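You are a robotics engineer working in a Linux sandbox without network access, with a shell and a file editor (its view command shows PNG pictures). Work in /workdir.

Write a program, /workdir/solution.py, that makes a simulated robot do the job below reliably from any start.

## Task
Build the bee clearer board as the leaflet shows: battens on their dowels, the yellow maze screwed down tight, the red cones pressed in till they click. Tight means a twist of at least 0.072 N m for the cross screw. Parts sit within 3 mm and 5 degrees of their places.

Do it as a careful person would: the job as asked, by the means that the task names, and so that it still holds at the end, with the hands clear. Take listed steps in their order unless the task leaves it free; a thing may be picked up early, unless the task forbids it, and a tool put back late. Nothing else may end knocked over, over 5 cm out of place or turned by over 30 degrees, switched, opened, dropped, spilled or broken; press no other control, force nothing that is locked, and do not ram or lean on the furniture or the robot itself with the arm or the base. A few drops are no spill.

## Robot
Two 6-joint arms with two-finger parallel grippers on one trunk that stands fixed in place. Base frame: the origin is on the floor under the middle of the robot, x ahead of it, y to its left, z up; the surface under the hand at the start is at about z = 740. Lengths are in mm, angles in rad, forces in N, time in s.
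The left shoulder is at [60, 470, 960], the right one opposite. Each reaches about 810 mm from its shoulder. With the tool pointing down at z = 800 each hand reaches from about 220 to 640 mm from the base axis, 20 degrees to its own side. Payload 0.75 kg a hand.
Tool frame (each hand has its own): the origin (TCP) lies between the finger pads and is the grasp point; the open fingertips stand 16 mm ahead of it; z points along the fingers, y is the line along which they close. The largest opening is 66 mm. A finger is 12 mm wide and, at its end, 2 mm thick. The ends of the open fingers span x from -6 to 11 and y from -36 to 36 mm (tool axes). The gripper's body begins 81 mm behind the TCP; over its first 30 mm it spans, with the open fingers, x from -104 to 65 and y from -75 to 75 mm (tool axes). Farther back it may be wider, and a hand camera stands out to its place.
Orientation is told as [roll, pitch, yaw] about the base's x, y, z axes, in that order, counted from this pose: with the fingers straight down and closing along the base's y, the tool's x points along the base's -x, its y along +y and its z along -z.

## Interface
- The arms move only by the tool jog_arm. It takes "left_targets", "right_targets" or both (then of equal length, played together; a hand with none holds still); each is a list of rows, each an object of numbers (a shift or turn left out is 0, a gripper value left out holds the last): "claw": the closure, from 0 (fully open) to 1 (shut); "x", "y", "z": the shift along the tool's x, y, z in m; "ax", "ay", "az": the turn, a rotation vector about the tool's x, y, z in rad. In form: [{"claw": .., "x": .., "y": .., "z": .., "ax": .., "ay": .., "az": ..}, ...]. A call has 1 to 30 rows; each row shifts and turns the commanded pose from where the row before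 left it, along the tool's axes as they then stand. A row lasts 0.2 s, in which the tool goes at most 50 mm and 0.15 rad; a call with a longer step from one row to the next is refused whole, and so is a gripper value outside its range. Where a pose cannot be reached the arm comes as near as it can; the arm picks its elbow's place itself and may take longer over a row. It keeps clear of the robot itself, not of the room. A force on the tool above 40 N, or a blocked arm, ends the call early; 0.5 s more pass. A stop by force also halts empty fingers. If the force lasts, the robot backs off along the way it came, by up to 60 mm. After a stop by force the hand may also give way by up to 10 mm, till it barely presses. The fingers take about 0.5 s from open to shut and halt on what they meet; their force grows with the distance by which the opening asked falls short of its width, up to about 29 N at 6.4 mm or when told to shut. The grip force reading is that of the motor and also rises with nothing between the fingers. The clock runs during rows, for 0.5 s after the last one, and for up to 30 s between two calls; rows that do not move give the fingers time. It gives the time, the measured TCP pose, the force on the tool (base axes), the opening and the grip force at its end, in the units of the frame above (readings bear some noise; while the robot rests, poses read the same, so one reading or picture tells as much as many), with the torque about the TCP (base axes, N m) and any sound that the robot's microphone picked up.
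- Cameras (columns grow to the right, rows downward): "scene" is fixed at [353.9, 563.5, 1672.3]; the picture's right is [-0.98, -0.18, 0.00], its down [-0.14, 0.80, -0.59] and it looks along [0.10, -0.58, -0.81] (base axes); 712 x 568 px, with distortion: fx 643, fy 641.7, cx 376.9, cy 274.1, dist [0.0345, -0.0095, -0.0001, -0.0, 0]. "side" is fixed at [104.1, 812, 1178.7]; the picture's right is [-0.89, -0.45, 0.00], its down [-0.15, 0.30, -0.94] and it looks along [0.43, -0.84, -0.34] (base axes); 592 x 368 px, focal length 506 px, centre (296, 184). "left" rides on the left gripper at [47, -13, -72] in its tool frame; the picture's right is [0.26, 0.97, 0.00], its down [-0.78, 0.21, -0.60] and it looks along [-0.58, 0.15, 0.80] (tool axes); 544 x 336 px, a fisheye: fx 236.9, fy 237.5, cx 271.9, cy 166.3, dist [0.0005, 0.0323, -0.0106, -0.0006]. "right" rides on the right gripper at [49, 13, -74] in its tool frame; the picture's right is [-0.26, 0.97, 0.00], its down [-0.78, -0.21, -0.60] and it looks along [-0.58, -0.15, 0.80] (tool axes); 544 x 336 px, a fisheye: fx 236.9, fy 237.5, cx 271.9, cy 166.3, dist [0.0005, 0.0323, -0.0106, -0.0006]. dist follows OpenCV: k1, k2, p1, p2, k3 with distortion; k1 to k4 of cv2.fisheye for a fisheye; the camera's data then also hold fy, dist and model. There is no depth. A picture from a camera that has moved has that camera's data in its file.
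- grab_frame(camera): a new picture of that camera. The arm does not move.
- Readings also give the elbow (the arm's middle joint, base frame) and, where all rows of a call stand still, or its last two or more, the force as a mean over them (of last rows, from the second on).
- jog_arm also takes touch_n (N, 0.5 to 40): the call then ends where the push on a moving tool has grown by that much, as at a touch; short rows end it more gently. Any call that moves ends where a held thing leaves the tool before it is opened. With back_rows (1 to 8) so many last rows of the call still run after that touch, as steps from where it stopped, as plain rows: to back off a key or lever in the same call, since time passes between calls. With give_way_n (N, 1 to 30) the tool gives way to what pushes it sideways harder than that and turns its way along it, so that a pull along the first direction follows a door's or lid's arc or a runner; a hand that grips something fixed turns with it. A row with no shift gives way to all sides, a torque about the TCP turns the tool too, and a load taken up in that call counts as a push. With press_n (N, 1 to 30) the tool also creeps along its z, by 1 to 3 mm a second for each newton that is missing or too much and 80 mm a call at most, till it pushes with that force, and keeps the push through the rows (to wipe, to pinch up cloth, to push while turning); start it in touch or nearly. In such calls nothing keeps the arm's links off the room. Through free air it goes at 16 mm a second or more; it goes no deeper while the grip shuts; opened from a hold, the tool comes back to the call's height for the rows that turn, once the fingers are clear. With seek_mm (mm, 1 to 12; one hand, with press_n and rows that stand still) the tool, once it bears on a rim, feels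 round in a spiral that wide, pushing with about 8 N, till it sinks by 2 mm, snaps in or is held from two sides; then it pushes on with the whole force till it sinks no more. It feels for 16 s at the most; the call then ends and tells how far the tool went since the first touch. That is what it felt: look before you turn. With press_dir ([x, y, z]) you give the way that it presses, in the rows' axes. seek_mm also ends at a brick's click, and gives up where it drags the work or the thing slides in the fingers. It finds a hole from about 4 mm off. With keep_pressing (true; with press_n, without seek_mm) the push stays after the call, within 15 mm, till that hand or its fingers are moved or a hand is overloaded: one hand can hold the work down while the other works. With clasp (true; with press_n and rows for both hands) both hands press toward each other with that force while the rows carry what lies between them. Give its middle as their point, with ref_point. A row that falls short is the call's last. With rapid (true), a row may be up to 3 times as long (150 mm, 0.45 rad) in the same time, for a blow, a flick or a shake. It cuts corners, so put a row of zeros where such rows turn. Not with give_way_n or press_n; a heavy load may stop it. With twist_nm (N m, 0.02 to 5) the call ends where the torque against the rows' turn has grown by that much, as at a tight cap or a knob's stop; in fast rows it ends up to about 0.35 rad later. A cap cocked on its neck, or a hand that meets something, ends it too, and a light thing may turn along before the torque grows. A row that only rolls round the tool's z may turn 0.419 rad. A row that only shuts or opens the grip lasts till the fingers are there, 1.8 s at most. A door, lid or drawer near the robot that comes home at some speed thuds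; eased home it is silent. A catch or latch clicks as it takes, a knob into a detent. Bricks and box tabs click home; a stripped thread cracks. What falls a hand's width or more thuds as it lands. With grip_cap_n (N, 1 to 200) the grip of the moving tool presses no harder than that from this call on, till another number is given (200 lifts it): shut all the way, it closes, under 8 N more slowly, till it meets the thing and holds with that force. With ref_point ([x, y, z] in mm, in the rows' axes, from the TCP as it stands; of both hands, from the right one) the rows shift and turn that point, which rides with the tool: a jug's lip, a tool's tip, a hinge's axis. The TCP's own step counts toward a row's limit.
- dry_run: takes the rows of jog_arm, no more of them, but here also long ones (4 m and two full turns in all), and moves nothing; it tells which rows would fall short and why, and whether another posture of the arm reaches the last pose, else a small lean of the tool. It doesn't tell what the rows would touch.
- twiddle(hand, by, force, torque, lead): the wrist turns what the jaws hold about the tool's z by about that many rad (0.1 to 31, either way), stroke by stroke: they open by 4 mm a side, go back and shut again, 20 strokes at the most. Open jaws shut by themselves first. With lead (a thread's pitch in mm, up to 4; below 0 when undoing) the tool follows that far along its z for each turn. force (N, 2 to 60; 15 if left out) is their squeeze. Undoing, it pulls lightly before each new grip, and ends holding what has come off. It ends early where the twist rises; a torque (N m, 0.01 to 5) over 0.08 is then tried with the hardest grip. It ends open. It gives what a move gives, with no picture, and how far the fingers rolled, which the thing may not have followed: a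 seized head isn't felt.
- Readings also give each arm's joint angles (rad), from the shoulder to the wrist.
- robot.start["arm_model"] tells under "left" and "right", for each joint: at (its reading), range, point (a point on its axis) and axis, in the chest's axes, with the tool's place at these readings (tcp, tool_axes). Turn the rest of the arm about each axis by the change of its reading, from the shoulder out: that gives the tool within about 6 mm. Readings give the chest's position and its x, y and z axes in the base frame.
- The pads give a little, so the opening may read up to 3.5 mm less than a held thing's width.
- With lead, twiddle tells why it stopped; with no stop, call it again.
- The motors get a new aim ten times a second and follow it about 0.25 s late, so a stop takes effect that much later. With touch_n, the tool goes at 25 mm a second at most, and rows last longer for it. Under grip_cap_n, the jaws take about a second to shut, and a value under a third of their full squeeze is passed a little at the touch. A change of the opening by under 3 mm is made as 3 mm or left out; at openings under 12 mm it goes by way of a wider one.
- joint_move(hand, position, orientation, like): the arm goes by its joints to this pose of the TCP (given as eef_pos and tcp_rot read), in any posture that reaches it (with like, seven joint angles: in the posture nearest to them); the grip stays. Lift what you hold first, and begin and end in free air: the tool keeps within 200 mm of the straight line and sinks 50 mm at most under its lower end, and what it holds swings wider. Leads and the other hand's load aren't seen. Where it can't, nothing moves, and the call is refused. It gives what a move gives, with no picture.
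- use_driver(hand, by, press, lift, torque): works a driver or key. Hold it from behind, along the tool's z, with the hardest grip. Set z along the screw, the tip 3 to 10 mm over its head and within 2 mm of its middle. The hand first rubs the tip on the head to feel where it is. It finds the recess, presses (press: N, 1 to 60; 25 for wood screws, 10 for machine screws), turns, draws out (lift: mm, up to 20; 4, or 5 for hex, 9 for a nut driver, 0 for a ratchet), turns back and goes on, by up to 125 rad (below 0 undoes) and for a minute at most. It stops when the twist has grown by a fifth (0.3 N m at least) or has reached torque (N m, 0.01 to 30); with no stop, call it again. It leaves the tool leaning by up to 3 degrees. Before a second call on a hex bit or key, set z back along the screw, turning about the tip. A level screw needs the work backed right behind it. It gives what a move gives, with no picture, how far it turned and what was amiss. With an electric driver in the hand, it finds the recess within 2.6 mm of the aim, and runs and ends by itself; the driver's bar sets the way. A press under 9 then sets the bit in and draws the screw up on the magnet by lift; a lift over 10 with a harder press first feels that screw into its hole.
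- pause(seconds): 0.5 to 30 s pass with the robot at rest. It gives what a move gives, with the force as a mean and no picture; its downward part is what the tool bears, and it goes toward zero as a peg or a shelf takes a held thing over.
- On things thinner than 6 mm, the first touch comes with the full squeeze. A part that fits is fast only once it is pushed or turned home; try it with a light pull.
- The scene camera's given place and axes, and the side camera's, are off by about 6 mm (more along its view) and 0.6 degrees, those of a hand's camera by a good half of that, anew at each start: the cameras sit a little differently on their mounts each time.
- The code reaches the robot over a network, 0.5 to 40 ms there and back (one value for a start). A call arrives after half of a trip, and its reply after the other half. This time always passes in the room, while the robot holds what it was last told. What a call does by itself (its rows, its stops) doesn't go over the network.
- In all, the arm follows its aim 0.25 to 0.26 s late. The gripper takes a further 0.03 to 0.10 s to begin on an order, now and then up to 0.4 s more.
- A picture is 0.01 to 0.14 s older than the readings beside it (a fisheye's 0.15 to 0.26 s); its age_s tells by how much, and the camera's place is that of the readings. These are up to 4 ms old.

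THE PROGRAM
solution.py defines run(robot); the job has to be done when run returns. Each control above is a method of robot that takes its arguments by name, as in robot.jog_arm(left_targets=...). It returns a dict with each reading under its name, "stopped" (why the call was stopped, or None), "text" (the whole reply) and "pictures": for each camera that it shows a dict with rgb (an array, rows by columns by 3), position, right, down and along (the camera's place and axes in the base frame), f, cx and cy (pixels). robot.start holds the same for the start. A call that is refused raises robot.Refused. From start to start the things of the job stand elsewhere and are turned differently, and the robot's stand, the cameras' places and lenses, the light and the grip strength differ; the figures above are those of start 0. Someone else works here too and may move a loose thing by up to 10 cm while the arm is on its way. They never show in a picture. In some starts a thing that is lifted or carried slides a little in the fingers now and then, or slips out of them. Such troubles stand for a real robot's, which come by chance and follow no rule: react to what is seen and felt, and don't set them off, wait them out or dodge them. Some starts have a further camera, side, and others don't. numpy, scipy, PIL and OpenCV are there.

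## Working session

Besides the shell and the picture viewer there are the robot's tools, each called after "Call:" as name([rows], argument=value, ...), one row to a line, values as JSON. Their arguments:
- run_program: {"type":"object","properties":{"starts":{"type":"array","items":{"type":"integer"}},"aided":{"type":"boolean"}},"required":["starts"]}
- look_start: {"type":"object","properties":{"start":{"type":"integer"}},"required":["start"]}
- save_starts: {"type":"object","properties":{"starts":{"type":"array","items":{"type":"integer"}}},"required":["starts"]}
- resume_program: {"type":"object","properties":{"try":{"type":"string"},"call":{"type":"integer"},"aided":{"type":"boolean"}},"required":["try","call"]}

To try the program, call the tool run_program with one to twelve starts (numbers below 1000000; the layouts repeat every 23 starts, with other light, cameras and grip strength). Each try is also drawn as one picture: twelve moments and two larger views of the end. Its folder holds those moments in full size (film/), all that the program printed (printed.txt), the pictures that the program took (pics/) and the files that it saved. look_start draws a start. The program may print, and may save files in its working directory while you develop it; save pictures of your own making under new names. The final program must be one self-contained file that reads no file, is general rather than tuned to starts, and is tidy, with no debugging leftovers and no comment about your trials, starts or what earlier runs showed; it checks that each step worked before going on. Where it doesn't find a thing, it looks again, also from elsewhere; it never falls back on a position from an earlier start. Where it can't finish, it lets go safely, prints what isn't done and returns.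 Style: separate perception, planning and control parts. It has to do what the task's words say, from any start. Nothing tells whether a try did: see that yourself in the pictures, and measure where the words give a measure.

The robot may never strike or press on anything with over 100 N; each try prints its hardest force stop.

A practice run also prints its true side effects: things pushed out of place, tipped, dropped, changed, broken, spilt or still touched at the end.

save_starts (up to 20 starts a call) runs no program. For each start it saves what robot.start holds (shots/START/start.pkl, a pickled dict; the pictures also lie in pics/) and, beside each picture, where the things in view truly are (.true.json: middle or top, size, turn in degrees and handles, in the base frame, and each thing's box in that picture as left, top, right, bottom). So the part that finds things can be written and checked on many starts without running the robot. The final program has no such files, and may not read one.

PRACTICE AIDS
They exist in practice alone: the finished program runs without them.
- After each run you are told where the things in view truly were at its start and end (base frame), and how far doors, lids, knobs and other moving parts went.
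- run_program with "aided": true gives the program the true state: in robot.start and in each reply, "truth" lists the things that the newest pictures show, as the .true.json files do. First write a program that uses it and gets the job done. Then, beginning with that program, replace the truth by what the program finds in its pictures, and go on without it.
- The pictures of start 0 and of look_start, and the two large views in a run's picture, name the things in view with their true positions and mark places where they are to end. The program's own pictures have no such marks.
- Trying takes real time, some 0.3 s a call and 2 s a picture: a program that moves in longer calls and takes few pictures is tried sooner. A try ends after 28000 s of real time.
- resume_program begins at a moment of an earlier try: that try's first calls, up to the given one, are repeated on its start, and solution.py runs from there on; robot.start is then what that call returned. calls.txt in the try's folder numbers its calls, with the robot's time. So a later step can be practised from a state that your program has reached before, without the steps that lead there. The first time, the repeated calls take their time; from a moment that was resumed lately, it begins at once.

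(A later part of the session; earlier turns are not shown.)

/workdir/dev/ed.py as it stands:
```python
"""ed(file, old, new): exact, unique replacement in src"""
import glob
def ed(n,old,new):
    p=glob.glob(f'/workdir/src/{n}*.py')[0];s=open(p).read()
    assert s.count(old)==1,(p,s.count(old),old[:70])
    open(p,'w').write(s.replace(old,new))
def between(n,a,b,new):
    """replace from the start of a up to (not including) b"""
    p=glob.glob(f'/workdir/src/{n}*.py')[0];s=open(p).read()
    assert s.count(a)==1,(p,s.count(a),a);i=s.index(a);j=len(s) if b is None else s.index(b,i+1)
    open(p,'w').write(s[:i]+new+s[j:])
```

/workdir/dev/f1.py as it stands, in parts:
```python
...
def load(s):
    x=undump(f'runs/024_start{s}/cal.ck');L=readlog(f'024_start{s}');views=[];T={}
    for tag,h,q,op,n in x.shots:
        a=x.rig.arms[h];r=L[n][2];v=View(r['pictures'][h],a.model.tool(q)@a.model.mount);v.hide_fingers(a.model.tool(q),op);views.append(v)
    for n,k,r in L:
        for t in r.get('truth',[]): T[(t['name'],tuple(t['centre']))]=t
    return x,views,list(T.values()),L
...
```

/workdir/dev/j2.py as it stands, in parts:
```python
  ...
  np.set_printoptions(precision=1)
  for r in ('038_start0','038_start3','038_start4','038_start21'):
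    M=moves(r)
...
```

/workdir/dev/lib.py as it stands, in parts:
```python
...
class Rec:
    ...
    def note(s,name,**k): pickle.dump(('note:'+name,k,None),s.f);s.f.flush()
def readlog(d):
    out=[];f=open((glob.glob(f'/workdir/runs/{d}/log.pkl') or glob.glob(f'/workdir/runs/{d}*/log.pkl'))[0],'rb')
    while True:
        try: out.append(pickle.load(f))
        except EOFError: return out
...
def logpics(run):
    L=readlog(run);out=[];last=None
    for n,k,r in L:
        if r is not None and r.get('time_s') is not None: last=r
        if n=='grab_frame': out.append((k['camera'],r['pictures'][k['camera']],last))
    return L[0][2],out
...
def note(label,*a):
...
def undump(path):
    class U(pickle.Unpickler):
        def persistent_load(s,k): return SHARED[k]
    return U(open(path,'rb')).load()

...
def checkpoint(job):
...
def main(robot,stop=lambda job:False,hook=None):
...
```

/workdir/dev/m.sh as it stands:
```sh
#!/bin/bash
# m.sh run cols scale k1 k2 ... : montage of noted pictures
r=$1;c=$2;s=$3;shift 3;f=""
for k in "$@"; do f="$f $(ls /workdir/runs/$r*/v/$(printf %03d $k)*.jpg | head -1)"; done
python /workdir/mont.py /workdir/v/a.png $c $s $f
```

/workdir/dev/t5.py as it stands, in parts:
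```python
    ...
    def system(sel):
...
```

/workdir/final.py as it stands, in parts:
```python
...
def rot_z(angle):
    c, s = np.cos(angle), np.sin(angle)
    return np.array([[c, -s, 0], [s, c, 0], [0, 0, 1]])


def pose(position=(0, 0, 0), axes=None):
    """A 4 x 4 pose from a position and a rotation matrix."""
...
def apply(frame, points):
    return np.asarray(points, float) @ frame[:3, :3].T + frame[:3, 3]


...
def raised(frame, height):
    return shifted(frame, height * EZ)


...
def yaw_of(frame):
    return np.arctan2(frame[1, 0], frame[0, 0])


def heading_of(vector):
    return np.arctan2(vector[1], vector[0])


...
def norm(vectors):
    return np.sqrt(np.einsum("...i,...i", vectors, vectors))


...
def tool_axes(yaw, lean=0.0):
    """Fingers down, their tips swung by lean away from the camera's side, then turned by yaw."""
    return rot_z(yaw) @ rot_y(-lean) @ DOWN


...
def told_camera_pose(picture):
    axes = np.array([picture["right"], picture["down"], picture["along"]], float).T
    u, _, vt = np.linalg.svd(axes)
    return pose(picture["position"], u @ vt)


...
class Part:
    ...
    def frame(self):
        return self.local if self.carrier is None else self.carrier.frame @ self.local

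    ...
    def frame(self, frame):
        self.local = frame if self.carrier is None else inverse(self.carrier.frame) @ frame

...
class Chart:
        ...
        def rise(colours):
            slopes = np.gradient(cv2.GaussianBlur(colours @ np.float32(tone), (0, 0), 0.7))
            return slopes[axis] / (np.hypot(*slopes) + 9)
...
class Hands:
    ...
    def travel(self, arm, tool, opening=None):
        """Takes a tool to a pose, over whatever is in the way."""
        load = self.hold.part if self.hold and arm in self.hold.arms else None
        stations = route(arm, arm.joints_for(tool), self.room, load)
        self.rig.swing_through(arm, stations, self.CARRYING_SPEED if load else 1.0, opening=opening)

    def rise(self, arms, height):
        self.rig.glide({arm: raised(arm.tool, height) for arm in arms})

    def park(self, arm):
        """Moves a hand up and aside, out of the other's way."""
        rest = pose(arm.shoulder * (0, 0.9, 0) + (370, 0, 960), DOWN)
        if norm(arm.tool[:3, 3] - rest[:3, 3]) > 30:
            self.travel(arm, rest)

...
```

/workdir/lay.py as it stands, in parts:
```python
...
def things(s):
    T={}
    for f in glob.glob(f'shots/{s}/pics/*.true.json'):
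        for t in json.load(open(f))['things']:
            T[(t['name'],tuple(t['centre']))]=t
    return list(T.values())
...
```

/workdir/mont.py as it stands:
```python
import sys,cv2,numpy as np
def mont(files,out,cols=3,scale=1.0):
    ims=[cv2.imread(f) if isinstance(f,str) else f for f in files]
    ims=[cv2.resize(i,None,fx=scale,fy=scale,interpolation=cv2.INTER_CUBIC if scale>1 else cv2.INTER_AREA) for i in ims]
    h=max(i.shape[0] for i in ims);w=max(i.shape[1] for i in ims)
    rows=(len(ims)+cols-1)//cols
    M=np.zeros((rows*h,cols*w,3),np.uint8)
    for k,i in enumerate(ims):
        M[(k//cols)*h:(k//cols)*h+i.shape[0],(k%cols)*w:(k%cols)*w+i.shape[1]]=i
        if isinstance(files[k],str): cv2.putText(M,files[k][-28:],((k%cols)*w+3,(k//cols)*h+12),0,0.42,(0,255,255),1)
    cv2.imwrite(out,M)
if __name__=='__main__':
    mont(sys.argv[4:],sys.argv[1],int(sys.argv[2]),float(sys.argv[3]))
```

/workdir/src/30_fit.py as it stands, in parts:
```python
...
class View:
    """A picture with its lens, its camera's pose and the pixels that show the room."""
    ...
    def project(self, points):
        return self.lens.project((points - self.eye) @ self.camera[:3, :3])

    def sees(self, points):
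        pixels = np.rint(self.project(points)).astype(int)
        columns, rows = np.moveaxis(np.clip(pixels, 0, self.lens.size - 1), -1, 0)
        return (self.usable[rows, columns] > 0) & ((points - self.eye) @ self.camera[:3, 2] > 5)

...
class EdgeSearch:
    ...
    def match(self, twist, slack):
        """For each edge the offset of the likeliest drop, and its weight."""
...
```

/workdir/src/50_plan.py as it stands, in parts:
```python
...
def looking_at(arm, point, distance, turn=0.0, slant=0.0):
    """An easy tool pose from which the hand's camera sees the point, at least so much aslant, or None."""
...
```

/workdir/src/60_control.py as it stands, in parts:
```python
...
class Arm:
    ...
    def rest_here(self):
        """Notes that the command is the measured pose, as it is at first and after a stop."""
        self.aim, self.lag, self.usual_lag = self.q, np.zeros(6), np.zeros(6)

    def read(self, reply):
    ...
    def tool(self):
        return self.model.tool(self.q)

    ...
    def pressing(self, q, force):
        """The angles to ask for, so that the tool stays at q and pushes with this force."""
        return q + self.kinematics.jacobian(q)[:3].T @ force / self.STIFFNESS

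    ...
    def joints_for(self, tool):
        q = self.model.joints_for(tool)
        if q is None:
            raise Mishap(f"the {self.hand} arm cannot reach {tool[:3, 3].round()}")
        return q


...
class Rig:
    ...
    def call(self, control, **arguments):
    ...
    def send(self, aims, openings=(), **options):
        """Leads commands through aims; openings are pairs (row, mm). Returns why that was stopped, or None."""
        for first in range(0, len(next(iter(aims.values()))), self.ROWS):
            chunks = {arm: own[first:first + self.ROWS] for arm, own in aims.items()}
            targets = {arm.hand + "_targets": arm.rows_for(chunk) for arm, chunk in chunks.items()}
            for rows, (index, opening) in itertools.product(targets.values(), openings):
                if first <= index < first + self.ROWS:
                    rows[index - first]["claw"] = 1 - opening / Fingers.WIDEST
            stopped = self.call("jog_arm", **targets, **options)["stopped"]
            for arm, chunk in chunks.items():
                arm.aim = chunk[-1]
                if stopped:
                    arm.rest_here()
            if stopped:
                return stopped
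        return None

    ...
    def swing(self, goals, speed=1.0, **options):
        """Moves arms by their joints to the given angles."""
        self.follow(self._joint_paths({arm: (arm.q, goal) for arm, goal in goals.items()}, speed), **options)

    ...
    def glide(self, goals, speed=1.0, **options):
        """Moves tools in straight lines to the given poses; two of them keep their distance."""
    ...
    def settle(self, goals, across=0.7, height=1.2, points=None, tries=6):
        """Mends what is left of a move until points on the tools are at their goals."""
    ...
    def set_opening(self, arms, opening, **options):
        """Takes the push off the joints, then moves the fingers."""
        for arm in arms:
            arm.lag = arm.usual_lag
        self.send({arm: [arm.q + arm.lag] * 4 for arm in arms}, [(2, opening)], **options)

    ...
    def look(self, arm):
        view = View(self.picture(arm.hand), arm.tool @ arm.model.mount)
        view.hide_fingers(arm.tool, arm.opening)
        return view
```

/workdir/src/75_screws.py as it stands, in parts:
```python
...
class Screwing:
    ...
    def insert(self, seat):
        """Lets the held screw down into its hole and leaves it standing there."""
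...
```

```bash
cd /workdir && python - <<'EOF'
import json,glob
seen=set()
for f in sorted(glob.glob('shots/*/pics/*.true.json')+glob.glob('shots/*/*.true.json')):
    d=json.load(open(f))
    T=d if isinstance(d,list) else d.get('things',d)
    for t in T:
        if ('driver' in t['name'] or 'cross' in t['name']) and t['name'] not in seen: print(f,t);seen.add(t['name'])
EOF
cat > dev/h2.py <<'EOF'
from lib import *
st,P=logpics('038_start0')
job,n=undump('/workdir/runs/038_start0/ck/263.ck');print(job.board.frame[:3,3],np.degrees(yaw_of(job.board.frame)),job.survey.first_place[:3,3],[(t.frame[:3,3],t.shape.blocks[0,1],np.degrees(yaw_of(t.frame))) for t in job.room.things if isinstance(t.shape,Lump)])
best=[]
for cam,p,r in P:
    if cam!='right': continue
    v=View(p,told_camera_pose(p));X=np.array([524,-548,756.])
    if v.sees(X[None])[0]: best.append((norm(X-v.eye),v,X))
best.sort(key=lambda b:b[0]);ims=[]
for d,v,X in best[:3]:
    c=v.project(X);k=2.5;ims.append(cv2.warpAffine(v.rgb[:,:,::-1].astype(np.uint8),np.float32([[k,0,180-k*c[0]],[0,k,150-k*c[1]]]),(360,300),flags=cv2.INTER_CUBIC));print(d)
mont(ims,'v/a.png',3)
EOF
python dev/h2.py
```

```text
shots/0/pics/000_left.true.json {'name': 'stubby screwdriver', 'centre': [524.0, -548.0, 756.0], 'size': [95.0, 36.0, 33.0], 'yaw': 31.0, 'tilt': 0, 'foot_top_z': [740.0, 773.0], 'handles': [[502.0, -562.0, 756.0]], 'box': [13, 102, 36, 132]}
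shots/23/pics/000_left.true.json {'name': 'cross screw', 'centre': [667.0, -458.0, 754.0], 'size': [9.0, 9.0, 20.0], 'yaw': -90.0, 'tilt': 0, 'foot_top_z': [744.0, 764.0]}
[ 396.7  -115.93  749.  ] 90.21411539996056 [ 560.27 -129.84  749.  ] [(array([486.41, 617.35, 740.  ]), array([43.65, 45.7 , 36.  ]), np.float64(59.03623962402344)), (array([552.5, 450.5, 740. ]), array([ 76.5, 115.5,  36. ]), np.float64(90.0)), (array([ 500.9, -566.8,  740. ]), array([17.76, 19.77, 36.  ]), np.float64(26.565050125122074)), (array([ 804.5, -112. ,  740. ]), array([156. ,  94.5, 270. ]), np.float64(90.0)), (array([807.91, -10.04, 740.  ]), array([178.47,  81.25, 270.  ]), np.float64(84.20720672607422)), (array([837.99, 476.23, 740.  ]), array([ 86.8 ,  43.86, 270.  ]), np.float64(28.523117065429688))]
160.11277275720386
176.25427654386147
180.181713833563
```

View /workdir/v/a.png

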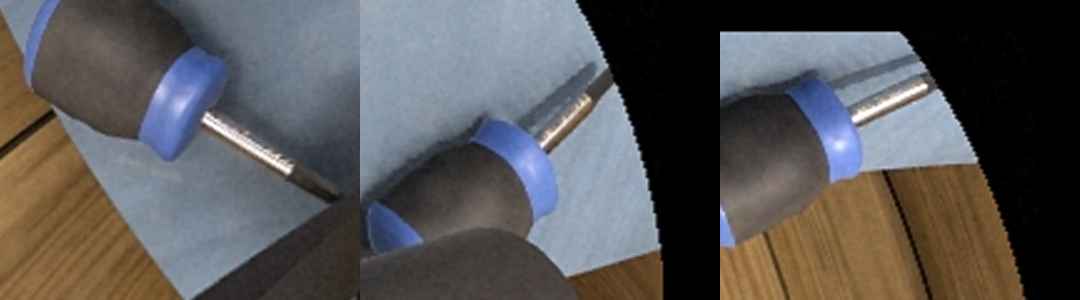

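```bash
cd /workdir && python - <<'EOF'
import sys;sys.path.insert(0,'dev')
from lib import *
from lay import things
for s in range(40):
    T=things(s);b=[t for t in T if t['name']=='clearer board'][0]
    d=[t for t in T if 'driver' in t['name']]
    if d: print(s%23,d[0]['centre'][:2],d[0]['yaw'],d[0]['handles'][0][:2],'by',b['centre'][1],end=' | ')
print()
for run,n in (('038_start3',0),('038_start4',0)):
    print(run,[l.split()[0] for l in open(f'runs/{run}/log.txt') if ' CK ' in l])
    os.system(f'grep -E "WORK.*screw|MISHAP" runs/{run}/log.txt')
    job,n=undump(sorted(glob.glob(f'runs/{run}/ck/*.ck'),key=os.path.getmtime)[8]);print(job.room.right,[(t.frame[:2,3].round(),t.shape.blocks[0,1].round()) for t in job.room.things if isinstance(t.shape,Lump) and t.frame[1,3]<-300])
EOF
```

```text
[255] WORK right screw (663.1 -464.1 759.8)
[336] WORK left screw (662.8 -508.1 759.8)
[488] MISHAP the fingers did not close on the screw
[788] MISHAP the cone cannot be taken where it lies
[236] WORK right screw (666.1 -460.9 759.2)
[259] WORK left screw (666.1 -504.9 759.1)
[459] MISHAP the screw does not come down
[579] MISHAP the screw does not come down
0 [524.0, -548.0] 31.0 [502.0, -562.0] by -135.0 | 1 [492.0, -575.0] -4.0 [466.0, -573.0] by -199.0 | 5 [495.0, -558.0] 6.0 [470.0, -561.0] by -142.0 | 6 [471.0, -590.0] -1.0 [446.0, -590.0] by -186.0 | 7 [547.0, -559.0] 6.0 [521.0, -562.0] by -136.0 | 8 [580.0, -490.0] 0.0 [554.0, -490.0] by -91.0 | 9 [468.0, -590.0] 10.0 [443.0, -595.0] by -192.0 | 10 [467.0, -449.0] 13.0 [442.0, -455.0] by -138.0 | 11 [510.0, -570.0] 3.0 [484.0, -572.0] by -145.0 | 12 [631.0, -558.0] 11.0 [606.0, -563.0] by -142.0 | 13 [495.0, -550.0] 31.0 [473.0, -564.0] by -118.0 | 14 [444.0, -532.0] -16.0 [419.0, -525.0] by -130.0 | 16 [477.0, -459.0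] -24.0 [453.0, -448.0] by -126.0 | 17 [524.0, -507.0] -17.0 [499.0, -500.0] by -84.0 | 18 [666.0, -513.0] -5.0 [641.0, -511.0] by -100.0 | 19 [517.0, -531.0] 0.0 [491.0, -531.0] by -132.0 | 20 [633.0, -493.0] -1.0 [607.0, -492.0] by -79.0 | 22 [601.0, -550.0] 0.0 [575.0, -550.0] by -150.0 | 0 [524.0, -548.0] 31.0 [502.0, -562.0] by -136.0 | 1 [492.0, -575.0] -4.0 [466.0, -573.0] by -199.0 | 4 [565.0, -542.0] -19.0 [541.0, -534.0] by -128.0 | 5 [495.0, -558.0] 6.0 [469.0, -561.0] by -142.0 | 6 [471.0, -590.0] -1.0 [445.0, -590.0] by -186.0 | 8 [580.0, -490.0] 0.0 [554.0, -490.0] by -91.0 | 9 [468.0, -590.0] 10.0 [443.0, -595.0] by -192.0 | 10 [467.0, -449.0] 13.0 [442.0, -454.0] by -137.0 | 11 [510.0, -570.0] 3.0 [485.0, -572.0] by -145.0 | 13 [495.0, -550.0] 31.0 [473.0, -564.0] by -118.0 | 14 [444.0, -532.0] -16.0 [419.0, -525.0] by -130.0 | 16 [477.0, -459.0] -24.0 [453.0, -448.0] by -126.0 | 
038_start3 ['[0]', '[42]', '[73]', '[88]', '[102]', '[121]', '[135]', '[170]', '[191]', '[208]', '[232]', '[255]', '[336]', '[377]', '[491]', '[514]', '[606]', '[769]', '[788]', '[791]']
-613.0 [(array([ 487., -375.]), array([26., 18., 36.])), (array([ 567., -575.]), array([20., 27., 36.]))]
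038_start4 ['[0]', '[41]', '[88]', '[106]', '[120]', '[153]', '[173]', '[188]', '[212]', '[236]', '[259]', '[307]', '[462]', '[485]', '[582]']
-613.0 [(array([ 552., -543.]), array([17., 20., 36.]))]
```

```bash
cd /workdir && cat > solution.py <<'EOF'
import sys
sys.path.insert(0,'/workdir/dev')
import lib
from lib import *
def tr(job,cam='right'):
    r=job.rig.robot.grab_frame(camera=cam);return r['truth']
def show(job,label,cam='right'):
    T=tr(job,cam)
    for t in T:
        if 'driver' in t['name'] or 'cross' in t['name'] or 'clearer' in t['name']: note(label,t['name'],t['centre'],t['yaw'],t['tilt'],t.get('handles','') if 'driver' in t['name'] else '')
    return T
def hook(job):
    for a in job.arms: a.usual_lag=a.lag
    rig,H=job.rig,job.hands;arm=rig.arms['right'];H.park(rig.arms['left'])
    show(job,'t0','scene');note('board',job.board.frame[:3,3])
    yaw=deg(-19);d=rot_z(yaw)[:,0];c=np.array([565,-542,756.])+(-1,-2,0)
    axes=tool_axes(yaw,deg(45));T=pose(c-29*d-axes@(2.7,0,6),axes)
    H.travel(arm,raised(T,50),60);note('pic',rig.look(arm))
    rig.glide({arm:raised(T,8)});rig.glide({arm:T});rig.settle({arm:T});note('pic',rig.look(arm))
    rig.set_opening([arm],0,grip_cap_n=200);note('open',arm.opening);H.rise([arm],90)
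    H.travel(arm,pose((430,-430,900),tool_axes(0,0)));show(job,'held');note('pic',rig.look(arm))
    rig.set_opening([arm],0,grip_cap_n=3)
    for k in range(3):
        rig.call('pause',seconds=8);show(job,'hang');note('tool',arm.tool[:3,3],arm.opening)
    note('pic',rig.look(arm))
    rig.set_opening([arm],0,grip_cap_n=200)
    checkpoint(job)
    return True
def run(robot): lib.main(robot,hook=hook)
EOF
```

```text
(no output)
```

Call:
resume_program(try="runs/038_start4", call=462, aided=true)

```text
start 4: the program ran to its end; ended at 796 s after 21 calls; force stops 0; side effects: clearer driver is still touched; picture: runs/041_start4/film.png
truly, at the start (base frame, mm): clearer board middle [580.0, -128.0, 753.0], turned -97.0 degrees; long batten middle [339.0, -73.0, 749.0], turned -87.0 degrees; short batten middle [533.0, 211.0, 749.0], turned 16.0 degrees; long batten middle [411.0, -119.0, 749.0], turned -91.0 degrees; short batten middle [342.0, 356.0, 749.0], turned -91.0 degrees; escape maze middle [548.0, -462.0, 745.0], turned -3.0 degrees; escape cone middle [616.0, 329.0, 752.0], turned 141.0 degrees; escape cone middle [491.0, 317.0, 752.0], turned -115.0 degrees; escape cone middle [392.0, -426.0, 752.0], turned 5.0 degrees; escape cone middle [355.0, -545.0, 752.0], turned -149.0 degrees; cross screw middle [667.0, -458.0, 754.0], turned -90.0 degrees; cross screw middle [667.0, -502.0, 754.0], turned -90.0 degrees
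truly, at the end (base frame, mm): clearer board middle [402.0, -103.0, 753.0], turned -91.0 degrees; long batten middle [497.0, -104.0, 758.0], turned -91.0 degrees; short batten middle [406.0, 148.0, 758.0], turned -1.0 degrees; long batten middle [307.0, -101.0, 758.0], turned -91.0 degrees; short batten middle [398.0, -353.0, 758.0], turned 179.0 degrees; escape maze middle [402.0, -103.0, 754.0], turned 90.0 degrees; escape cone middle [616.0, 329.0, 752.0], turned 141.0 degrees; escape cone middle [491.0, 317.0, 752.0], turned -115.0 degrees; escape cone middle [392.0, -426.0, 752.0], turned 5.0 degrees; escape cone middle [355.0, -545.0, 752.0], turned -149.0 degrees; cross screw middle [401.0, -173.0, 758.0], turned 44.0 degrees; cross screw middle [403.0, -33.0, 753.0], turned -91.0 degrees; stubby screwdriver middle [442.0, -409.0, 877.0], turned 11.0 degrees; wing nut middle [476.0, 635.0, 862.0], turned -30.0 degrees; scrap tray middle [545.0, 450.0, 751.0], turned -90.0 degrees; roof board middle [505.0, 685.0, 845.0], turned -30.0 degrees
```

```bash
cd /workdir && cat runs/041_start4/log.txt | cut -c1-170; dev/m.sh 041_start4 2 0.8 1 2 3 4
```

```text
[463] t0 clearer board 402.00 -103.00 753.00 -91.00 0 
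[463] board (402.9 -104.7 749.0)
[465] travel 1 (3.3 1.5 3.3 19.0 -16.0 -9.0)
[466] pic #1
[469] pic #2
[470] open 34.20
[472] travel 1 (-3.7 7.6 2.7 44.0 2.4 38.3)
[473] held clearer board 402.00 -103.00 753.00 -91.00 0 
[473] held cross screw 401.00 -173.00 758.00 44.00 0 
[473] held stubby screwdriver 442.00 -419.00 876.00 7.00 46 424.00 -421.00 894.00
[474] pic #3
[477] hang clearer board 402.00 -103.00 753.00 -91.00 0 
[477] hang cross screw 401.00 -173.00 758.00 44.00 0 
[477] hang cross screw 403.00 -33.00 753.00 -91.00 0 
[477] hang stubby screwdriver 442.00 -414.00 876.00 9.00 46 424.00 -416.00 894.00
[477] tool (426.5 -418.6 903.0) 34.90
[479] hang clearer board 402.00 -103.00 753.00 -91.00 0 
[479] hang cross screw 401.00 -173.00 758.00 44.00 0 
[479] hang cross screw 403.00 -33.00 753.00 -91.00 0 
[479] hang stubby screwdriver 442.00 -414.00 876.00 9.00 46 424.00 -417.00 894.00
[479] tool (426.2 -418.7 903.0) 34.90
[481] hang clearer board 402.00 -103.00 753.00 -91.00 0 
[481] hang cross screw 401.00 -173.00 758.00 44.00 0 
[481] hang cross screw 403.00 -33.00 753.00 -91.00 0 
[481] hang stubby screwdriver 442.00 -414.00 876.00 9.00 46 424.00 -417.00 895.00
[481] tool (426.2 -418.9 903.0) 34.90
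[482] pic #4
[483] CK t=796 cpu=2 wall=32
[483] END t=796 cpu=2 wall=32
```

View /workdir/v/a.png

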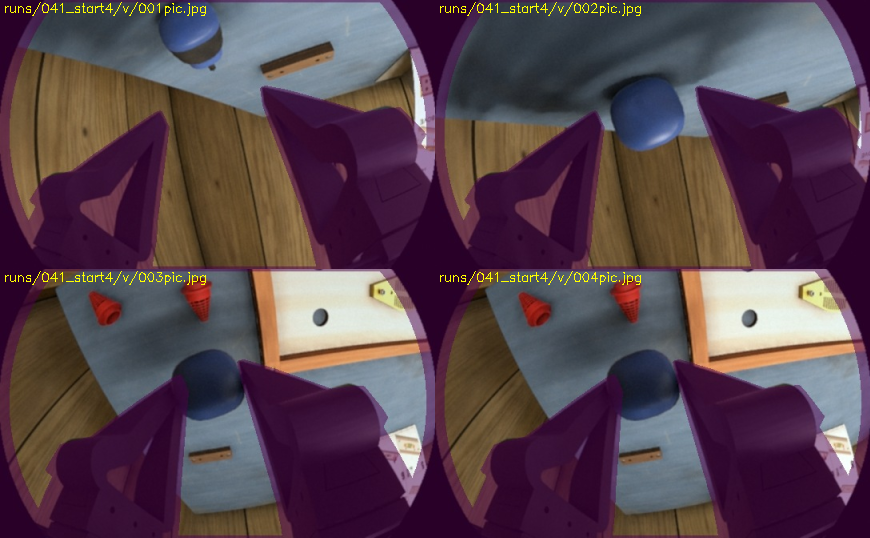

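```bash
cd /workdir && python - <<'EOF'
s=open('solution.py').read()
s=s[:s.index('def hook')]+'''def hook(job):
    rig,H=job.rig,job.hands;arm=rig.arms['right'];B=job.board.frame
    def at(G,yaw,lean): ax=tool_axes(yaw,deg(lean));return pose(G-ax@(2.7,0,6),ax)
    G=apply(B,(-235,0,0))+(0,0,5+76)
    H.travel(arm,at(G+(0,5,50),-np.pi/2,-44));rig.glide({arm:at(G+(0,5,0),-np.pi/2,-44)});rig.settle({arm:at(G+(0,5,0),-np.pi/2,-44)})
    show(job,'pre');note('tool',arm.tool[:3,3])
    rig.set_opening([arm],0,grip_cap_n=4)
    for lean in (-30,-15,0,3):
        rig.glide({arm:at(G,-np.pi/2,lean)},0.5,free=False);show(job,'lean%d'%lean)
    rig.set_opening([arm],0,grip_cap_n=200);note('open',arm.opening)
    H.rise([arm],50)
    for yaw in (-90,0,90,180):
        T=at(apply(B,(-70,0,125)),deg(yaw),0);rig.swing({arm:arm.joints_for(T)});rig.settle({arm:T});show(job,'yaw%d'%yaw);note('tool',arm.tool[:3,3],arm.tool[:3,2]*1000)
    note('pic',rig.look(arm))
    checkpoint(job)
    return True
def run(robot): lib.main(robot,hook=hook)
'''
s=s.replace("if 'driver' in t['name'] or 'cross' in t['name'] or 'clearer' in t['name']","if 'driver' in t['name']")
open('solution.py','w').write(s)
EOF
```

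```text
(no output)
```

Call:
resume_program(try="runs/041_start4", call=483, aided=true)

```text
start 4: the program ran to its end; ended at 841 s after 35 calls; force stops 0; side effects: clearer driver is still touched; picture: runs/042_start4/film.png
truly, at the start (base frame, mm): clearer board middle [580.0, -128.0, 753.0], turned -97.0 degrees; long batten middle [339.0, -73.0, 749.0], turned -87.0 degrees; short batten middle [533.0, 211.0, 749.0], turned 16.0 degrees; long batten middle [411.0, -119.0, 749.0], turned -91.0 degrees; short batten middle [342.0, 356.0, 749.0], turned -91.0 degrees; escape maze middle [548.0, -462.0, 745.0], turned -3.0 degrees; escape cone middle [616.0, 329.0, 752.0], turned 141.0 degrees; escape cone middle [491.0, 317.0, 752.0], turned -115.0 degrees; escape cone middle [392.0, -426.0, 752.0], turned 5.0 degrees; escape cone middle [355.0, -545.0, 752.0], turned -149.0 degrees; cross screw middle [667.0, -458.0, 754.0], turned -90.0 degrees; cross screw middle [667.0, -502.0, 754.0], turned -90.0 degrees
truly, at the end (base frame, mm): clearer board middle [402.0, -103.0, 753.0], turned -91.0 degrees; long batten middle [497.0, -104.0, 758.0], turned -91.0 degrees; short batten middle [406.0, 148.0, 758.0], turned -1.0 degrees; long batten middle [307.0, -101.0, 758.0], turned -91.0 degrees; short batten middle [398.0, -353.0, 758.0], turned 179.0 degrees; escape maze middle [402.0, -103.0, 754.0], turned 90.0 degrees; escape cone middle [616.0, 329.0, 752.0], turned 141.0 degrees; escape cone middle [491.0, 317.0, 752.0], turned -115.0 degrees; escape cone middle [392.0, -426.0, 752.0], turned 5.0 degrees; escape cone middle [355.0, -545.0, 752.0], turned -149.0 degrees; cross screw middle [401.0, -173.0, 758.0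], turned 44.0 degrees; cross screw middle [403.0, -33.0, 753.0], turned -91.0 degrees; stubby screwdriver middle [398.0, -173.0, 844.0], turned 174.0 degrees; wing nut middle [476.0, 635.0, 862.0], turned -30.0 degrees; scrap tray middle [545.0, 450.0, 751.0], turned -90.0 degrees; roof board middle [505.0, 685.0, 845.0], turned -30.0 degrees
```

```bash
cd /workdir && cat runs/042_start4/log.txt | cut -c1-170
```

```text
[484] travel 1 (0.8 2.5 1.9 21.5 -14.2 12.2)
[490] pre stubby screwdriver 400.00 -333.00 801.00 -5.00 90 399.00 -332.00 827.00
[490] tool (399.4 -341.1 832.3)
[493] lean-30 stubby screwdriver 400.00 -342.00 802.00 -72.00 81 399.00 -337.00 828.00
[495] lean-15 stubby screwdriver 402.00 -343.00 802.00 -57.00 83 399.00 -338.00 827.00
[497] lean0 stubby screwdriver 400.00 -344.00 800.00 -81.00 83 400.00 -340.00 826.00
[499] lean3 stubby screwdriver 400.00 -344.00 800.00 -87.00 83 400.00 -340.00 826.00
[500] open 33.10
[504] yaw-90 stubby screwdriver 401.00 -177.00 844.00 -92.00 85 402.00 -175.00 870.00
[504] tool (402.2 -177.9 880.2) (4.9 -6.9 -1000.0)
[507] yaw0 stubby screwdriver 404.00 -174.00 843.00 -9.00 86 402.00 -174.00 869.00
[507] tool (404.2 -175.0 879.3) (-3.8 -5.9 -1000.0)
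[512] yaw90 stubby screwdriver 401.00 -170.00 844.00 91.00 86 401.00 -172.00 870.00
[512] tool (401.9 -171.9 880.4) (-4.1 1.1 -1000.0)
[516] yaw180 stubby screwdriver 398.00 -173.00 844.00 174.00 86 400.00 -173.00 870.00
[516] tool (399.4 -174.5 879.3) (1.0 2.8 -1000.0)
[517] pic #1
[518] CK t=840 cpu=2 wall=44
[518] END t=840 cpu=2 wall=44
```

```bash
cd /workdir && python - <<'EOF'
s=open('solution.py').read()
s=s[:s.index('def hook')]+'''def ang(job,label,y):
    T=tr(job,'left');b=[t for t in T if 'clearer b' in t['name']]
    note(label,[(t['centre'],t['yaw']) for t in T if 'cross' in t['name'] and abs(t['centre'][1]-y)<30],'board',[(t['centre'][:2],t['yaw']) for t in b])
def hook(job):
    rig,H=job.rig,job.hands;arm=rig.arms['right'];B=job.board.frame;left=rig.arms['left']
    H.travel(left,looking_at(left,apply(B,(40,0,0)),260,0,deg(35)),66)
    S=apply(B,(70,0,14));ax=tool_axes(heading_of(S-arm.shoulder));tip=np.array([-4.1,0,83.5])
    def over(h): return pose(S+h*EZ-ax@tip,ax)
    H.travel(arm,over(30));rig.glide({arm:over(5)});rig.settle({arm:over(5)},0.5,1,[tip]);note('pic',rig.look(left))
    ang(job,'before',-33)
    for tq in (0.05,0.075,0.1,0.13,0.17,0.22,0.3):
        r=rig.call('use_driver',hand='right',by=1.5,press=10,lift=4,torque=tq);arm.rest_here()
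        note('drv',tq,r['stopped'],[l for l in r['text'].splitlines() if not re.match('(left|right|chest|time)',l)],r['right_ft_torque'])
        ang(job,'after',-33);note('tip',apply(arm.tool,tip)-S)
        H.rise([arm],7);rig.glide({arm:over(5)});rig.settle({arm:over(5)},0.5,1,[tip])
    note('pic',rig.look(left))
    checkpoint(job)
    return True
def run(robot): lib.main(robot,hook=hook)
'''
open('solution.py','w').write(s)
EOF
```

```text
(no output)
```

Call:
resume_program(try="runs/042_start4", call=518, aided=true)

```text
start 4: the program ran to its end; ended at 850 s after 3 calls; force stops 0; side effects: clearer driver is still touched; picture: runs/043_start4/film.png
truly, at the start (base frame, mm): clearer board middle [580.0, -128.0, 753.0], turned -97.0 degrees; long batten middle [339.0, -73.0, 749.0], turned -87.0 degrees; short batten middle [533.0, 211.0, 749.0], turned 16.0 degrees; long batten middle [411.0, -119.0, 749.0], turned -91.0 degrees; short batten middle [342.0, 356.0, 749.0], turned -91.0 degrees; escape maze middle [548.0, -462.0, 745.0], turned -3.0 degrees; escape cone middle [616.0, 329.0, 752.0], turned 141.0 degrees; escape cone middle [491.0, 317.0, 752.0], turned -115.0 degrees; escape cone middle [392.0, -426.0, 752.0], turned 5.0 degrees; escape cone middle [355.0, -545.0, 752.0], turned -149.0 degrees; cross screw middle [667.0, -458.0, 754.0], turned -90.0 degrees; cross screw middle [667.0, -502.0, 754.0], turned -90.0 degrees
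truly, at the end (base frame, mm): clearer board middle [402.0, -103.0, 753.0], turned -91.0 degrees; long batten middle [497.0, -104.0, 758.0], turned -91.0 degrees; short batten middle [406.0, 148.0, 758.0], turned -1.0 degrees; long batten middle [307.0, -101.0, 758.0], turned -91.0 degrees; short batten middle [398.0, -353.0, 758.0], turned 179.0 degrees; escape maze middle [402.0, -103.0, 754.0], turned 90.0 degrees; escape cone middle [616.0, 329.0, 752.0], turned 141.0 degrees; escape cone middle [491.0, 317.0, 752.0], turned -115.0 degrees; escape cone middle [392.0, -426.0, 752.0], turned 5.0 degrees; escape cone middle [355.0, -545.0, 752.0], turned -149.0 degrees; cross screw middle [401.0, -173.0, 758.0], turned 44.0 degrees; stubby screwdriver middle [411.0, -92.0, 830.0], turned 116.0 degrees; leaflet middle [859.0, -83.0, 873.0], turned -94.0 degrees
CRASH                 ~~~~~~~~~~^^^^^^^^^^^^^^^^^^^^^^^^^^^
  File "/workdir/src/60_control.py", line 214, in settle
    misses = {arm: arm.misses(goal, points[arm]) for arm, goal in goals.items()}
                                    ~~~~~~^^^^^
TypeError: list indices must be integers or slices, not Arm
```

```bash
cd /workdir && cat runs/043_start4/log.txt | cut -c1-420
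```

```text
[519] travel 1 (-4.2 -1.8 1.6 5.4 -10.9 -2.2)
[520] travel 1 (9.6 -62.7 -1.4 -18.2 25.8 903.3)
[521] CRASH Traceback (most recent call last):
  File "/workdir/dev/lib.py", line 89, in main
    if hook is None or not hook(job): job.run()
                           ~~~~^^^^^
  File "solution.py", line 20, in hook
    H.travel(arm,over(30));rig.glide({arm:over(5)});rig.settle({arm:over(5)},0.5,1,[tip]);note('pic',rig.look(left))
                                                    ~~~~~~~~~~^^^^^^^^^^^^^^^^^^^^^^^^^^^
  File "/workdir/src/60_control.py", line 214, in settle
    misses = {arm: arm.misses(goal, points[arm]) for arm, goal in goals.items()}
                                    ~~~~~~^^^^^
TypeError: list indices must be integers or slices, not Arm

[521] END t=850 cpu=1 wall=7
```

```bash
cd /workdir && python - <<'EOF'
import sys;sys.path.insert(0,'dev')
from lib import *
L=readlog('043_start4')
for n,k,r in L:
    print(n,{a:len(b) for a,b in k.items()},r['time_s'],r['right_joint angles'],r['right_eef_pos'],r['stopped'],[l for l in r['text'].splitlines() if not re.match('(left|right|chest|time)',l)])
EOF
```

```text
start {} 840.5 [0.688, 0.421, 0.0, 1.593, 0.086, 1.122, -2.421] [397.2, -172.8, 882.1] None []
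jog_arm {'left_targets': 18} 844.8 [0.688, 0.421, 0.0, 1.592, 0.086, 1.122, -2.421] [397.3, -173.0, 882.3] None []
jog_arm {'right_targets': 24} 848.5 [0.787, 0.639, 0.0, 1.23, 0.077, 1.299, -0.983] [408.4, -99.5, 878.0] None []
jog_arm {'right_targets': 13} 850.3 [0.792, 0.665, 0.0, 1.218, 0.084, 1.278, -0.948] [409.3, -92.5, 868.4] None []
```

```bash
cd /workdir && python - <<'EOF'
import sys;sys.path.insert(0,'dev')
from lib import *
L=readlog('043_start4')
print(L[2][2]['text']);print(L[2][1]['right_targets'][10:13]);print(L[3][2]['text'][-400:])
EOF
tail -4 runs/043_start4/calls.txt | cut -c1-300
```

```text
time_s: 848.5
left_eef_pos: [379.8, 36.4, 895.9]
left_tcp_rot: [0.03, -0.172, -0.974]
left_force: [2.7, 13.3, 0.8]
left_ft_torque: [-1.24, 0.42, 0.27]
left_gripper_width: 65.9
left_gripper_force: 0.0
left_joint angles: [0.944, 0.588, 0.0, 1.265, -0.028, 1.114, -0.017]
left_elbow: [187.1, 295.1, 1177.1]
right_eef_pos: [408.4, -99.5, 878.0]
right_tcp_rot: [0.063, -0.047, 1.745]
right_force: [-10.0, -16.6, -2.1]
right_ft_torque: [1.39, -0.57, 0.82]
right_gripper_width: 33.1
right_gripper_force: 30.1
right_joint angles: [0.787, 0.639, 0.0, 1.23, 0.077, 1.299, -0.983]
right_elbow: [219.9, -308.9, 1165.2]
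right hand out of reach, approached as far as the arm can: row 15 (row 15: the arm would meet the other arm; short by 6.0 mm and 0.105 rad)
right joints allow a turn about the tool's z of: [4.014, -2.094]
chest position: [0.2, -0.0, 960.1]
chest axes: [[1.0, 0.0, 0.0], [0.0, 1.0, 0.0], [0.0, 0.0, 1.0]]
[{'x': -0.0055116114, 'y': -0.0035005572, 'z': 0.0004556888, 'ax': -0.0008855699, 'ay': -2.51993e-05, 'az': 0.105640251}, {'x': -0.0058719382, 'y': -0.0027316242, 'z': 0.0005076898, 'ax': -0.0008798069, 'ay': 9.10354e-05, 'az': 0.1056374683}, {'x': -0.0061273566, 'y': -0.0019271134, 'z': 0.0005590761, 'ax': -0.0008589664, 'ay': 0.0002053809, 'az': 0.1056348536}]
oint angles: [0.792, 0.665, 0.0, 1.218, 0.084, 1.278, -0.948]
right_elbow: [223.0, -305.0, 1160.0]
right hand out of reach, approached as far as the arm can: row 6 (row 6: the arm would meet the other arm; short by 8.0 mm and 0.105 rad)
right joints allow a turn about the tool's z of: [4.014, -2.094]
chest position: [0.2, -0.0, 960.1]
chest axes: [[1.0, 0.0, 0.0], [0.0, 1.0, 0.0], [0.0, 0.0, 1.0]]
518 840.5 s pause
519 844.8 s jog_arm
520 848.5 s jog_arm
521 850.3 s jog_arm
```

```bash
cd /workdir && python - <<'EOF'
import sys;sys.path.insert(0,'dev')
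from lib import *
import collections
c=collections.Counter()
for run in ('038_start0','038_start3','038_start4','038_start21','040_start0'):
    for n,k,r in readlog(run):
        if r and n=='jog_arm':
            for l in r['text'].splitlines():
                if not re.match(r'(time_s|left_|right_|chest|\w+ joints allow)',l): c[re.sub(r'[\d.]+','#',l)[:140]]+=1
print(c)
EOF
cd dev && python - <<'EOF'
from ed import *
ed('60','''            stopped = self.call("jog_arm", **targets, **options)["stopped"]
''','''            reply = self.call("jog_arm", **targets, **options)
            stopped = reply["stopped"] or "".join(re.findall(".*out of reach.*", reply["text"]))
''')
EOF
cd ..; python - <<'EOF'
s=open('solution.py').read()
s=s.replace("0.5,1,[tip])","0.5,1,{arm:[tip]})").replace("H.travel(left,looking_at(left,apply(B,(40,0,0)),260,0,deg(35)),66)","H.travel(left,pose((400,190,900),tool_axes(deg(-85),deg(55))),66)")
open('solution.py','w').write(s)
EOF
```

```text
Counter({'stopped in row # (right hand): the torque grew by the amount asked; the commanded pose is now the measured one': 8, 'heard: snap': 5, 'stopped in row # (left hand): the torque grew by the amount asked; the commanded pose is now the measured one': 2})
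```

Call:
resume_program(try="runs/042_start4", call=518, aided=true)

```text
start 4: the program ran to its end; ended at 1089 s after 63 calls; force stops 0; side effects: clearer driver is still touched; picture: runs/044_start4/film.png
truly, at the start (base frame, mm): clearer board middle [580.0, -128.0, 753.0], turned -97.0 degrees; long batten middle [339.0, -73.0, 749.0], turned -87.0 degrees; short batten middle [533.0, 211.0, 749.0], turned 16.0 degrees; long batten middle [411.0, -119.0, 749.0], turned -91.0 degrees; short batten middle [342.0, 356.0, 749.0], turned -91.0 degrees; escape maze middle [548.0, -462.0, 745.0], turned -3.0 degrees; escape cone middle [616.0, 329.0, 752.0], turned 141.0 degrees; escape cone middle [491.0, 317.0, 752.0], turned -115.0 degrees; escape cone middle [392.0, -426.0, 752.0], turned 5.0 degrees; escape cone middle [355.0, -545.0, 752.0], turned -149.0 degrees; cross screw middle [667.0, -458.0, 754.0], turned -90.0 degrees; cross screw middle [667.0, -502.0, 754.0], turned -90.0 degrees
truly, at the end (base frame, mm): clearer board middle [404.0, -98.0, 753.0], turned -91.0 degrees; long batten middle [499.0, -100.0, 758.0], turned -91.0 degrees; short batten middle [410.0, 152.0, 758.0], turned -1.0 degrees; long batten middle [309.0, -96.0, 758.0], turned -91.0 degrees; short batten middle [399.0, -348.0, 758.0], turned 179.0 degrees; escape maze middle [405.0, -98.0, 754.0], turned 89.0 degrees; escape cone middle [616.0, 329.0, 752.0], turned 141.0 degrees; escape cone middle [491.0, 317.0, 752.0], turned -115.0 degrees; escape cone middle [392.0, -426.0, 752.0], turned 5.0 degrees; escape cone middle [355.0, -545.0, 752.0], turned -149.0 degrees; cross screw middle [403.0, -168.0, 758.0], turned 44.0 degrees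; cross screw middle [406.0, -28.0, 753.0], turned -91.0 degrees; stubby screwdriver middle [368.0, -51.0, 776.0], turned 179.0 degrees; scrap tray middle [545.0, 450.0, 751.0], turned -90.0 degrees
CRASH f * turn) @ tool[:3, :3])) for f in self._fractions(length, speed)]
        ^^^^^^^^^^^^^^^^^^^^^^^^^^^^^^
  File "/workdir/src/60_control.py", line 100, in joints_for
    raise Mishap(f"the {self.hand} arm cannot reach {tool[:3, 3].round()}")
lib.Mishap: the right arm cannot reach [390. -50. 800.]
```

```bash
cd /workdir && cat runs/044_start4/log.txt | cut -c1-420
```

```text
[519] travel 1 (-5.9 -4.7 -1.0 -1.1 21.2 -19.8)
[520] travel 1 (-1.1 -1.2 -1.5 -14.3 2.9 2.8)
[528] pic #1
[529] before 403.00 -33.00 753.00 -91.00 board 402.00 -103.00 -91.00
[530] drv 0.05 the bit has slid off the head turned: 0.297 stopped: the bit has slid off the head 0.05 -0.03 0.00
[531] after 402.00 -31.00 753.00 -91.00 board 401.00 -101.00 -91.00
[531] tip (34.3 32.0 -1.0)
[540] drv 0.07 the bit has slid off the head turned: 0.0 stopped: the bit has slid off the head 0.03 -0.10 -0.01
[541] after 402.00 -31.00 753.00 -91.00 board 401.00 -101.00 -91.00
[541] tip (31.4 25.2 -0.0)
[550] drv 0.10 the bit has left its recess turned: 0.646 stopped: the bit has left its recess -0.07 0.03 -0.07
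[551] after 406.00 -28.00 753.00 -92.00 board 404.00 -98.00 -91.00
[551] tip (19.9 -26.1 10.6)
[555] drv 0.13 the bit has left its recess turned: 0.768 stopped: the bit has left its recess -0.04 0.03 -0.08
[556] after 406.00 -28.00 753.00 -92.00 board 404.00 -98.00 -91.00
[556] tip (35.7 7.8 5.3)
[565] drv 0.17 the bit has left its recess turned: 0.785 stopped: the bit has left its recess -0.13 0.13 -0.02
[566] after 406.00 -28.00 753.00 -91.00 board 404.00 -98.00 -91.00
[566] tip (32.1 37.6 8.8)
[575] drv 0.22 the bit has left its recess turned: 0.279 stopped: the bit has left its recess -0.01 0.19 -0.02
[576] after 406.00 -28.00 753.00 -91.00 board 404.00 -98.00 -91.00
[576] tip (60.3 -21.0 2.5)
[580] drv 0.30 the bit has slid off the head turned: 0.332 stopped: the bit has slid off the head 0.05 -0.10 0.04
[581] after 406.00 -28.00 753.00 -91.00 board 404.00 -98.00 -91.00
[581] tip (20.7 -64.5 -21.5)
[581] CRASH Traceback (most recent call last):
  File "/workdir/dev/lib.py", line 89, in main
    if hook is None or not hook(job): job.run()
                           ~~~~^^^^^
  File "solution.py", line 26, in hook
    H.rise([arm],7);rig.glide({arm:over(5)});rig.settle({arm:over(5)},0.5,1,{arm:[tip]})
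    ~~~~~~^^^^^^^^^
  File "/workdir/src/70_hands.py", line 57, in rise
    self.rig.glide({arm: raised(arm.tool, height) for arm in arms})
    ~~~~~~~~~~~~~~^^^^^^^^^^^^^^^^^^^^^^^^^^^^^^^^^^^^^^^^^^^^^^^^^
  File "/workdir/src/60_control.py", line 200, in glide
    paths[arm] = [arm.joints_for(pose(
                  ~~~~~~~~~~~~~~^^^^^^
        start + f * (end - start) + rot(f * turn) @ (lever + f * (last_lever - lever)),
        ^^^^^^^^^^^^^^^^^^^^^^^^^^^^^^^^^^^^^^^^^^^^^^^^^^^^^^^^^^^^^^^^^^^^^^^^^^^^^^^
        rot(f * turn) @ tool[:3, :3])) for f in self._fractions(length, speed)]
        ^^^^^^^^^^^^^^^^^^^^^^^^^^^^^^
  File "/workdir/src/60_control.py", line 100, in joints_for
    raise Mishap(f"the {self.hand} arm cannot reach {tool[:3, 3].round()}")
lib.Mishap: the right arm cannot reach [390. -50. 800.]

[581] END t=1089 cpu=2 wall=325
```

```bash
cd /workdir && python - <<'EOF'
s=open('solution.py').read()
s=s[:s.index('def ang')]+'''def ang(job,y):
    T=tr(job,'left');b=[t for t in T if 'clearer b' in t['name']]
    return [(t['centre'][2],t['yaw']) for t in T if 'cross' in t['name'] and abs(t['centre'][1]-y)<30],'board',[(t['centre'][:2],t['yaw']) for t in b],'drv',[(t['centre'],t['tilt']) for t in T if 'driver' in t['name']]
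def hook(job):
    rig,H=job.rig,job.hands;arm=rig.arms['right'];B=job.board.frame;left=rig.arms['left']
    def at(G,yaw,lean): ax=tool_axes(yaw,deg(lean));return pose(G-ax@(2.7,0,6),ax)
    G=apply(B,(-235,0,0))+(0,0,5+76)
    H.travel(arm,at(G+(0,10,40),-np.pi/2,0));rig.glide({arm:at(G+(0,6,0),-np.pi/2,0)});rig.set_opening([arm],0,grip_cap_n=4)
    for dy in (0,-2,-3,-4,-5,-6,-7,-8,-9):
        rig.glide({arm:at(G+(0,dy,0),-np.pi/2,0)},0.5,free=False)
        t=[t for t in tr(job) if 'driver' in t['name']][0];note('piv',dy,t['tilt'],t['yaw'])
        if t['tilt']>=89: break
    rig.set_opening([arm],0,grip_cap_n=200);H.rise([arm],50)
    H.travel(left,pose((400,190,900),tool_axes(deg(-85),deg(55))),66)
    S=apply(B,(70,0,14));ax=tool_axes(heading_of(S-arm.shoulder));tip=np.array([2.0,0,83.5])
    def over(h): return pose(S+h*EZ-ax@tip,ax)
    H.travel(arm,over(30));rig.glide({arm:over(3)});rig.settle({arm:over(3)},0.5,1,{arm:[tip]});note('pic',rig.look(left))
    note('over',apply(arm.tool,tip)-S,ang(job,-33))
    rig.glide({arm:over(-4)},0.2,free=False);note('down',apply(arm.tool,tip)-S,arm.force,ang(job,-33));note('pic',rig.look(left))
    q=arm.pressing(arm.q,-7*EZ);q[5]=arm.q[5]
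    for k in range(1,22):
        rig.send({arm:[q+(0.1*k+arm.lag[5])*np.eye(6)[5]+arm.lag+arm.PLAY*[0,1,0,0,0,0]]*3})
        tq=rig.reply['right_ft_torque'][2];note('r','%.2f'%arm.q[5],'T',tq,'F',arm.force[2],'z',apply(arm.tool,tip)[2]-S[2],ang(job,-33))
        if tq>0.5: break
    note('pic',rig.look(left))
    checkpoint(job)
    return True
def run(robot): lib.main(robot,hook=hook)
'''
open('solution.py','w').write(s)
EOF
```

```text
(no output)
```

Call:
resume_program(try="runs/042_start4", call=518, aided=true)

```text
start 4: the program ran to its end; ended at 912 s after 82 calls; force stops 0; side effects: clearer driver is still touched; picture: runs/045_start4/film.png
truly, at the start (base frame, mm): clearer board middle [580.0, -128.0, 753.0], turned -97.0 degrees; long batten middle [339.0, -73.0, 749.0], turned -87.0 degrees; short batten middle [533.0, 211.0, 749.0], turned 16.0 degrees; long batten middle [411.0, -119.0, 749.0], turned -91.0 degrees; short batten middle [342.0, 356.0, 749.0], turned -91.0 degrees; escape maze middle [548.0, -462.0, 745.0], turned -3.0 degrees; escape cone middle [616.0, 329.0, 752.0], turned 141.0 degrees; escape cone middle [491.0, 317.0, 752.0], turned -115.0 degrees; escape cone middle [392.0, -426.0, 752.0], turned 5.0 degrees; escape cone middle [355.0, -545.0, 752.0], turned -149.0 degrees; cross screw middle [667.0, -458.0, 754.0], turned -90.0 degrees; cross screw middle [667.0, -502.0, 754.0], turned -90.0 degrees
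truly, at the end (base frame, mm): clearer board middle [402.0, -103.0, 753.0], turned -91.0 degrees; long batten middle [497.0, -104.0, 758.0], turned -91.0 degrees; short batten middle [406.0, 148.0, 758.0], turned -1.0 degrees; long batten middle [307.0, -101.0, 758.0], turned -91.0 degrees; short batten middle [398.0, -353.0, 758.0], turned 179.0 degrees; escape maze middle [402.0, -103.0, 754.0], turned 90.0 degrees; escape cone middle [616.0, 329.0, 752.0], turned 141.0 degrees; escape cone middle [491.0, 317.0, 752.0], turned -115.0 degrees; escape cone middle [392.0, -426.0, 752.0], turned 5.0 degrees; escape cone middle [355.0, -545.0, 752.0], turned -149.0 degrees; cross screw middle [401.0, -173.0, 758.0], turned 44.0 degrees; cross screw middle [403.0, -33.0, 753.0], turned -91.0 degrees; stubby screwdriver middle [401.0, -35.0, 807.0], turned -121.0 degrees; scrap tray middle [545.0, 450.0, 751.0], turned -90.0 degrees
```

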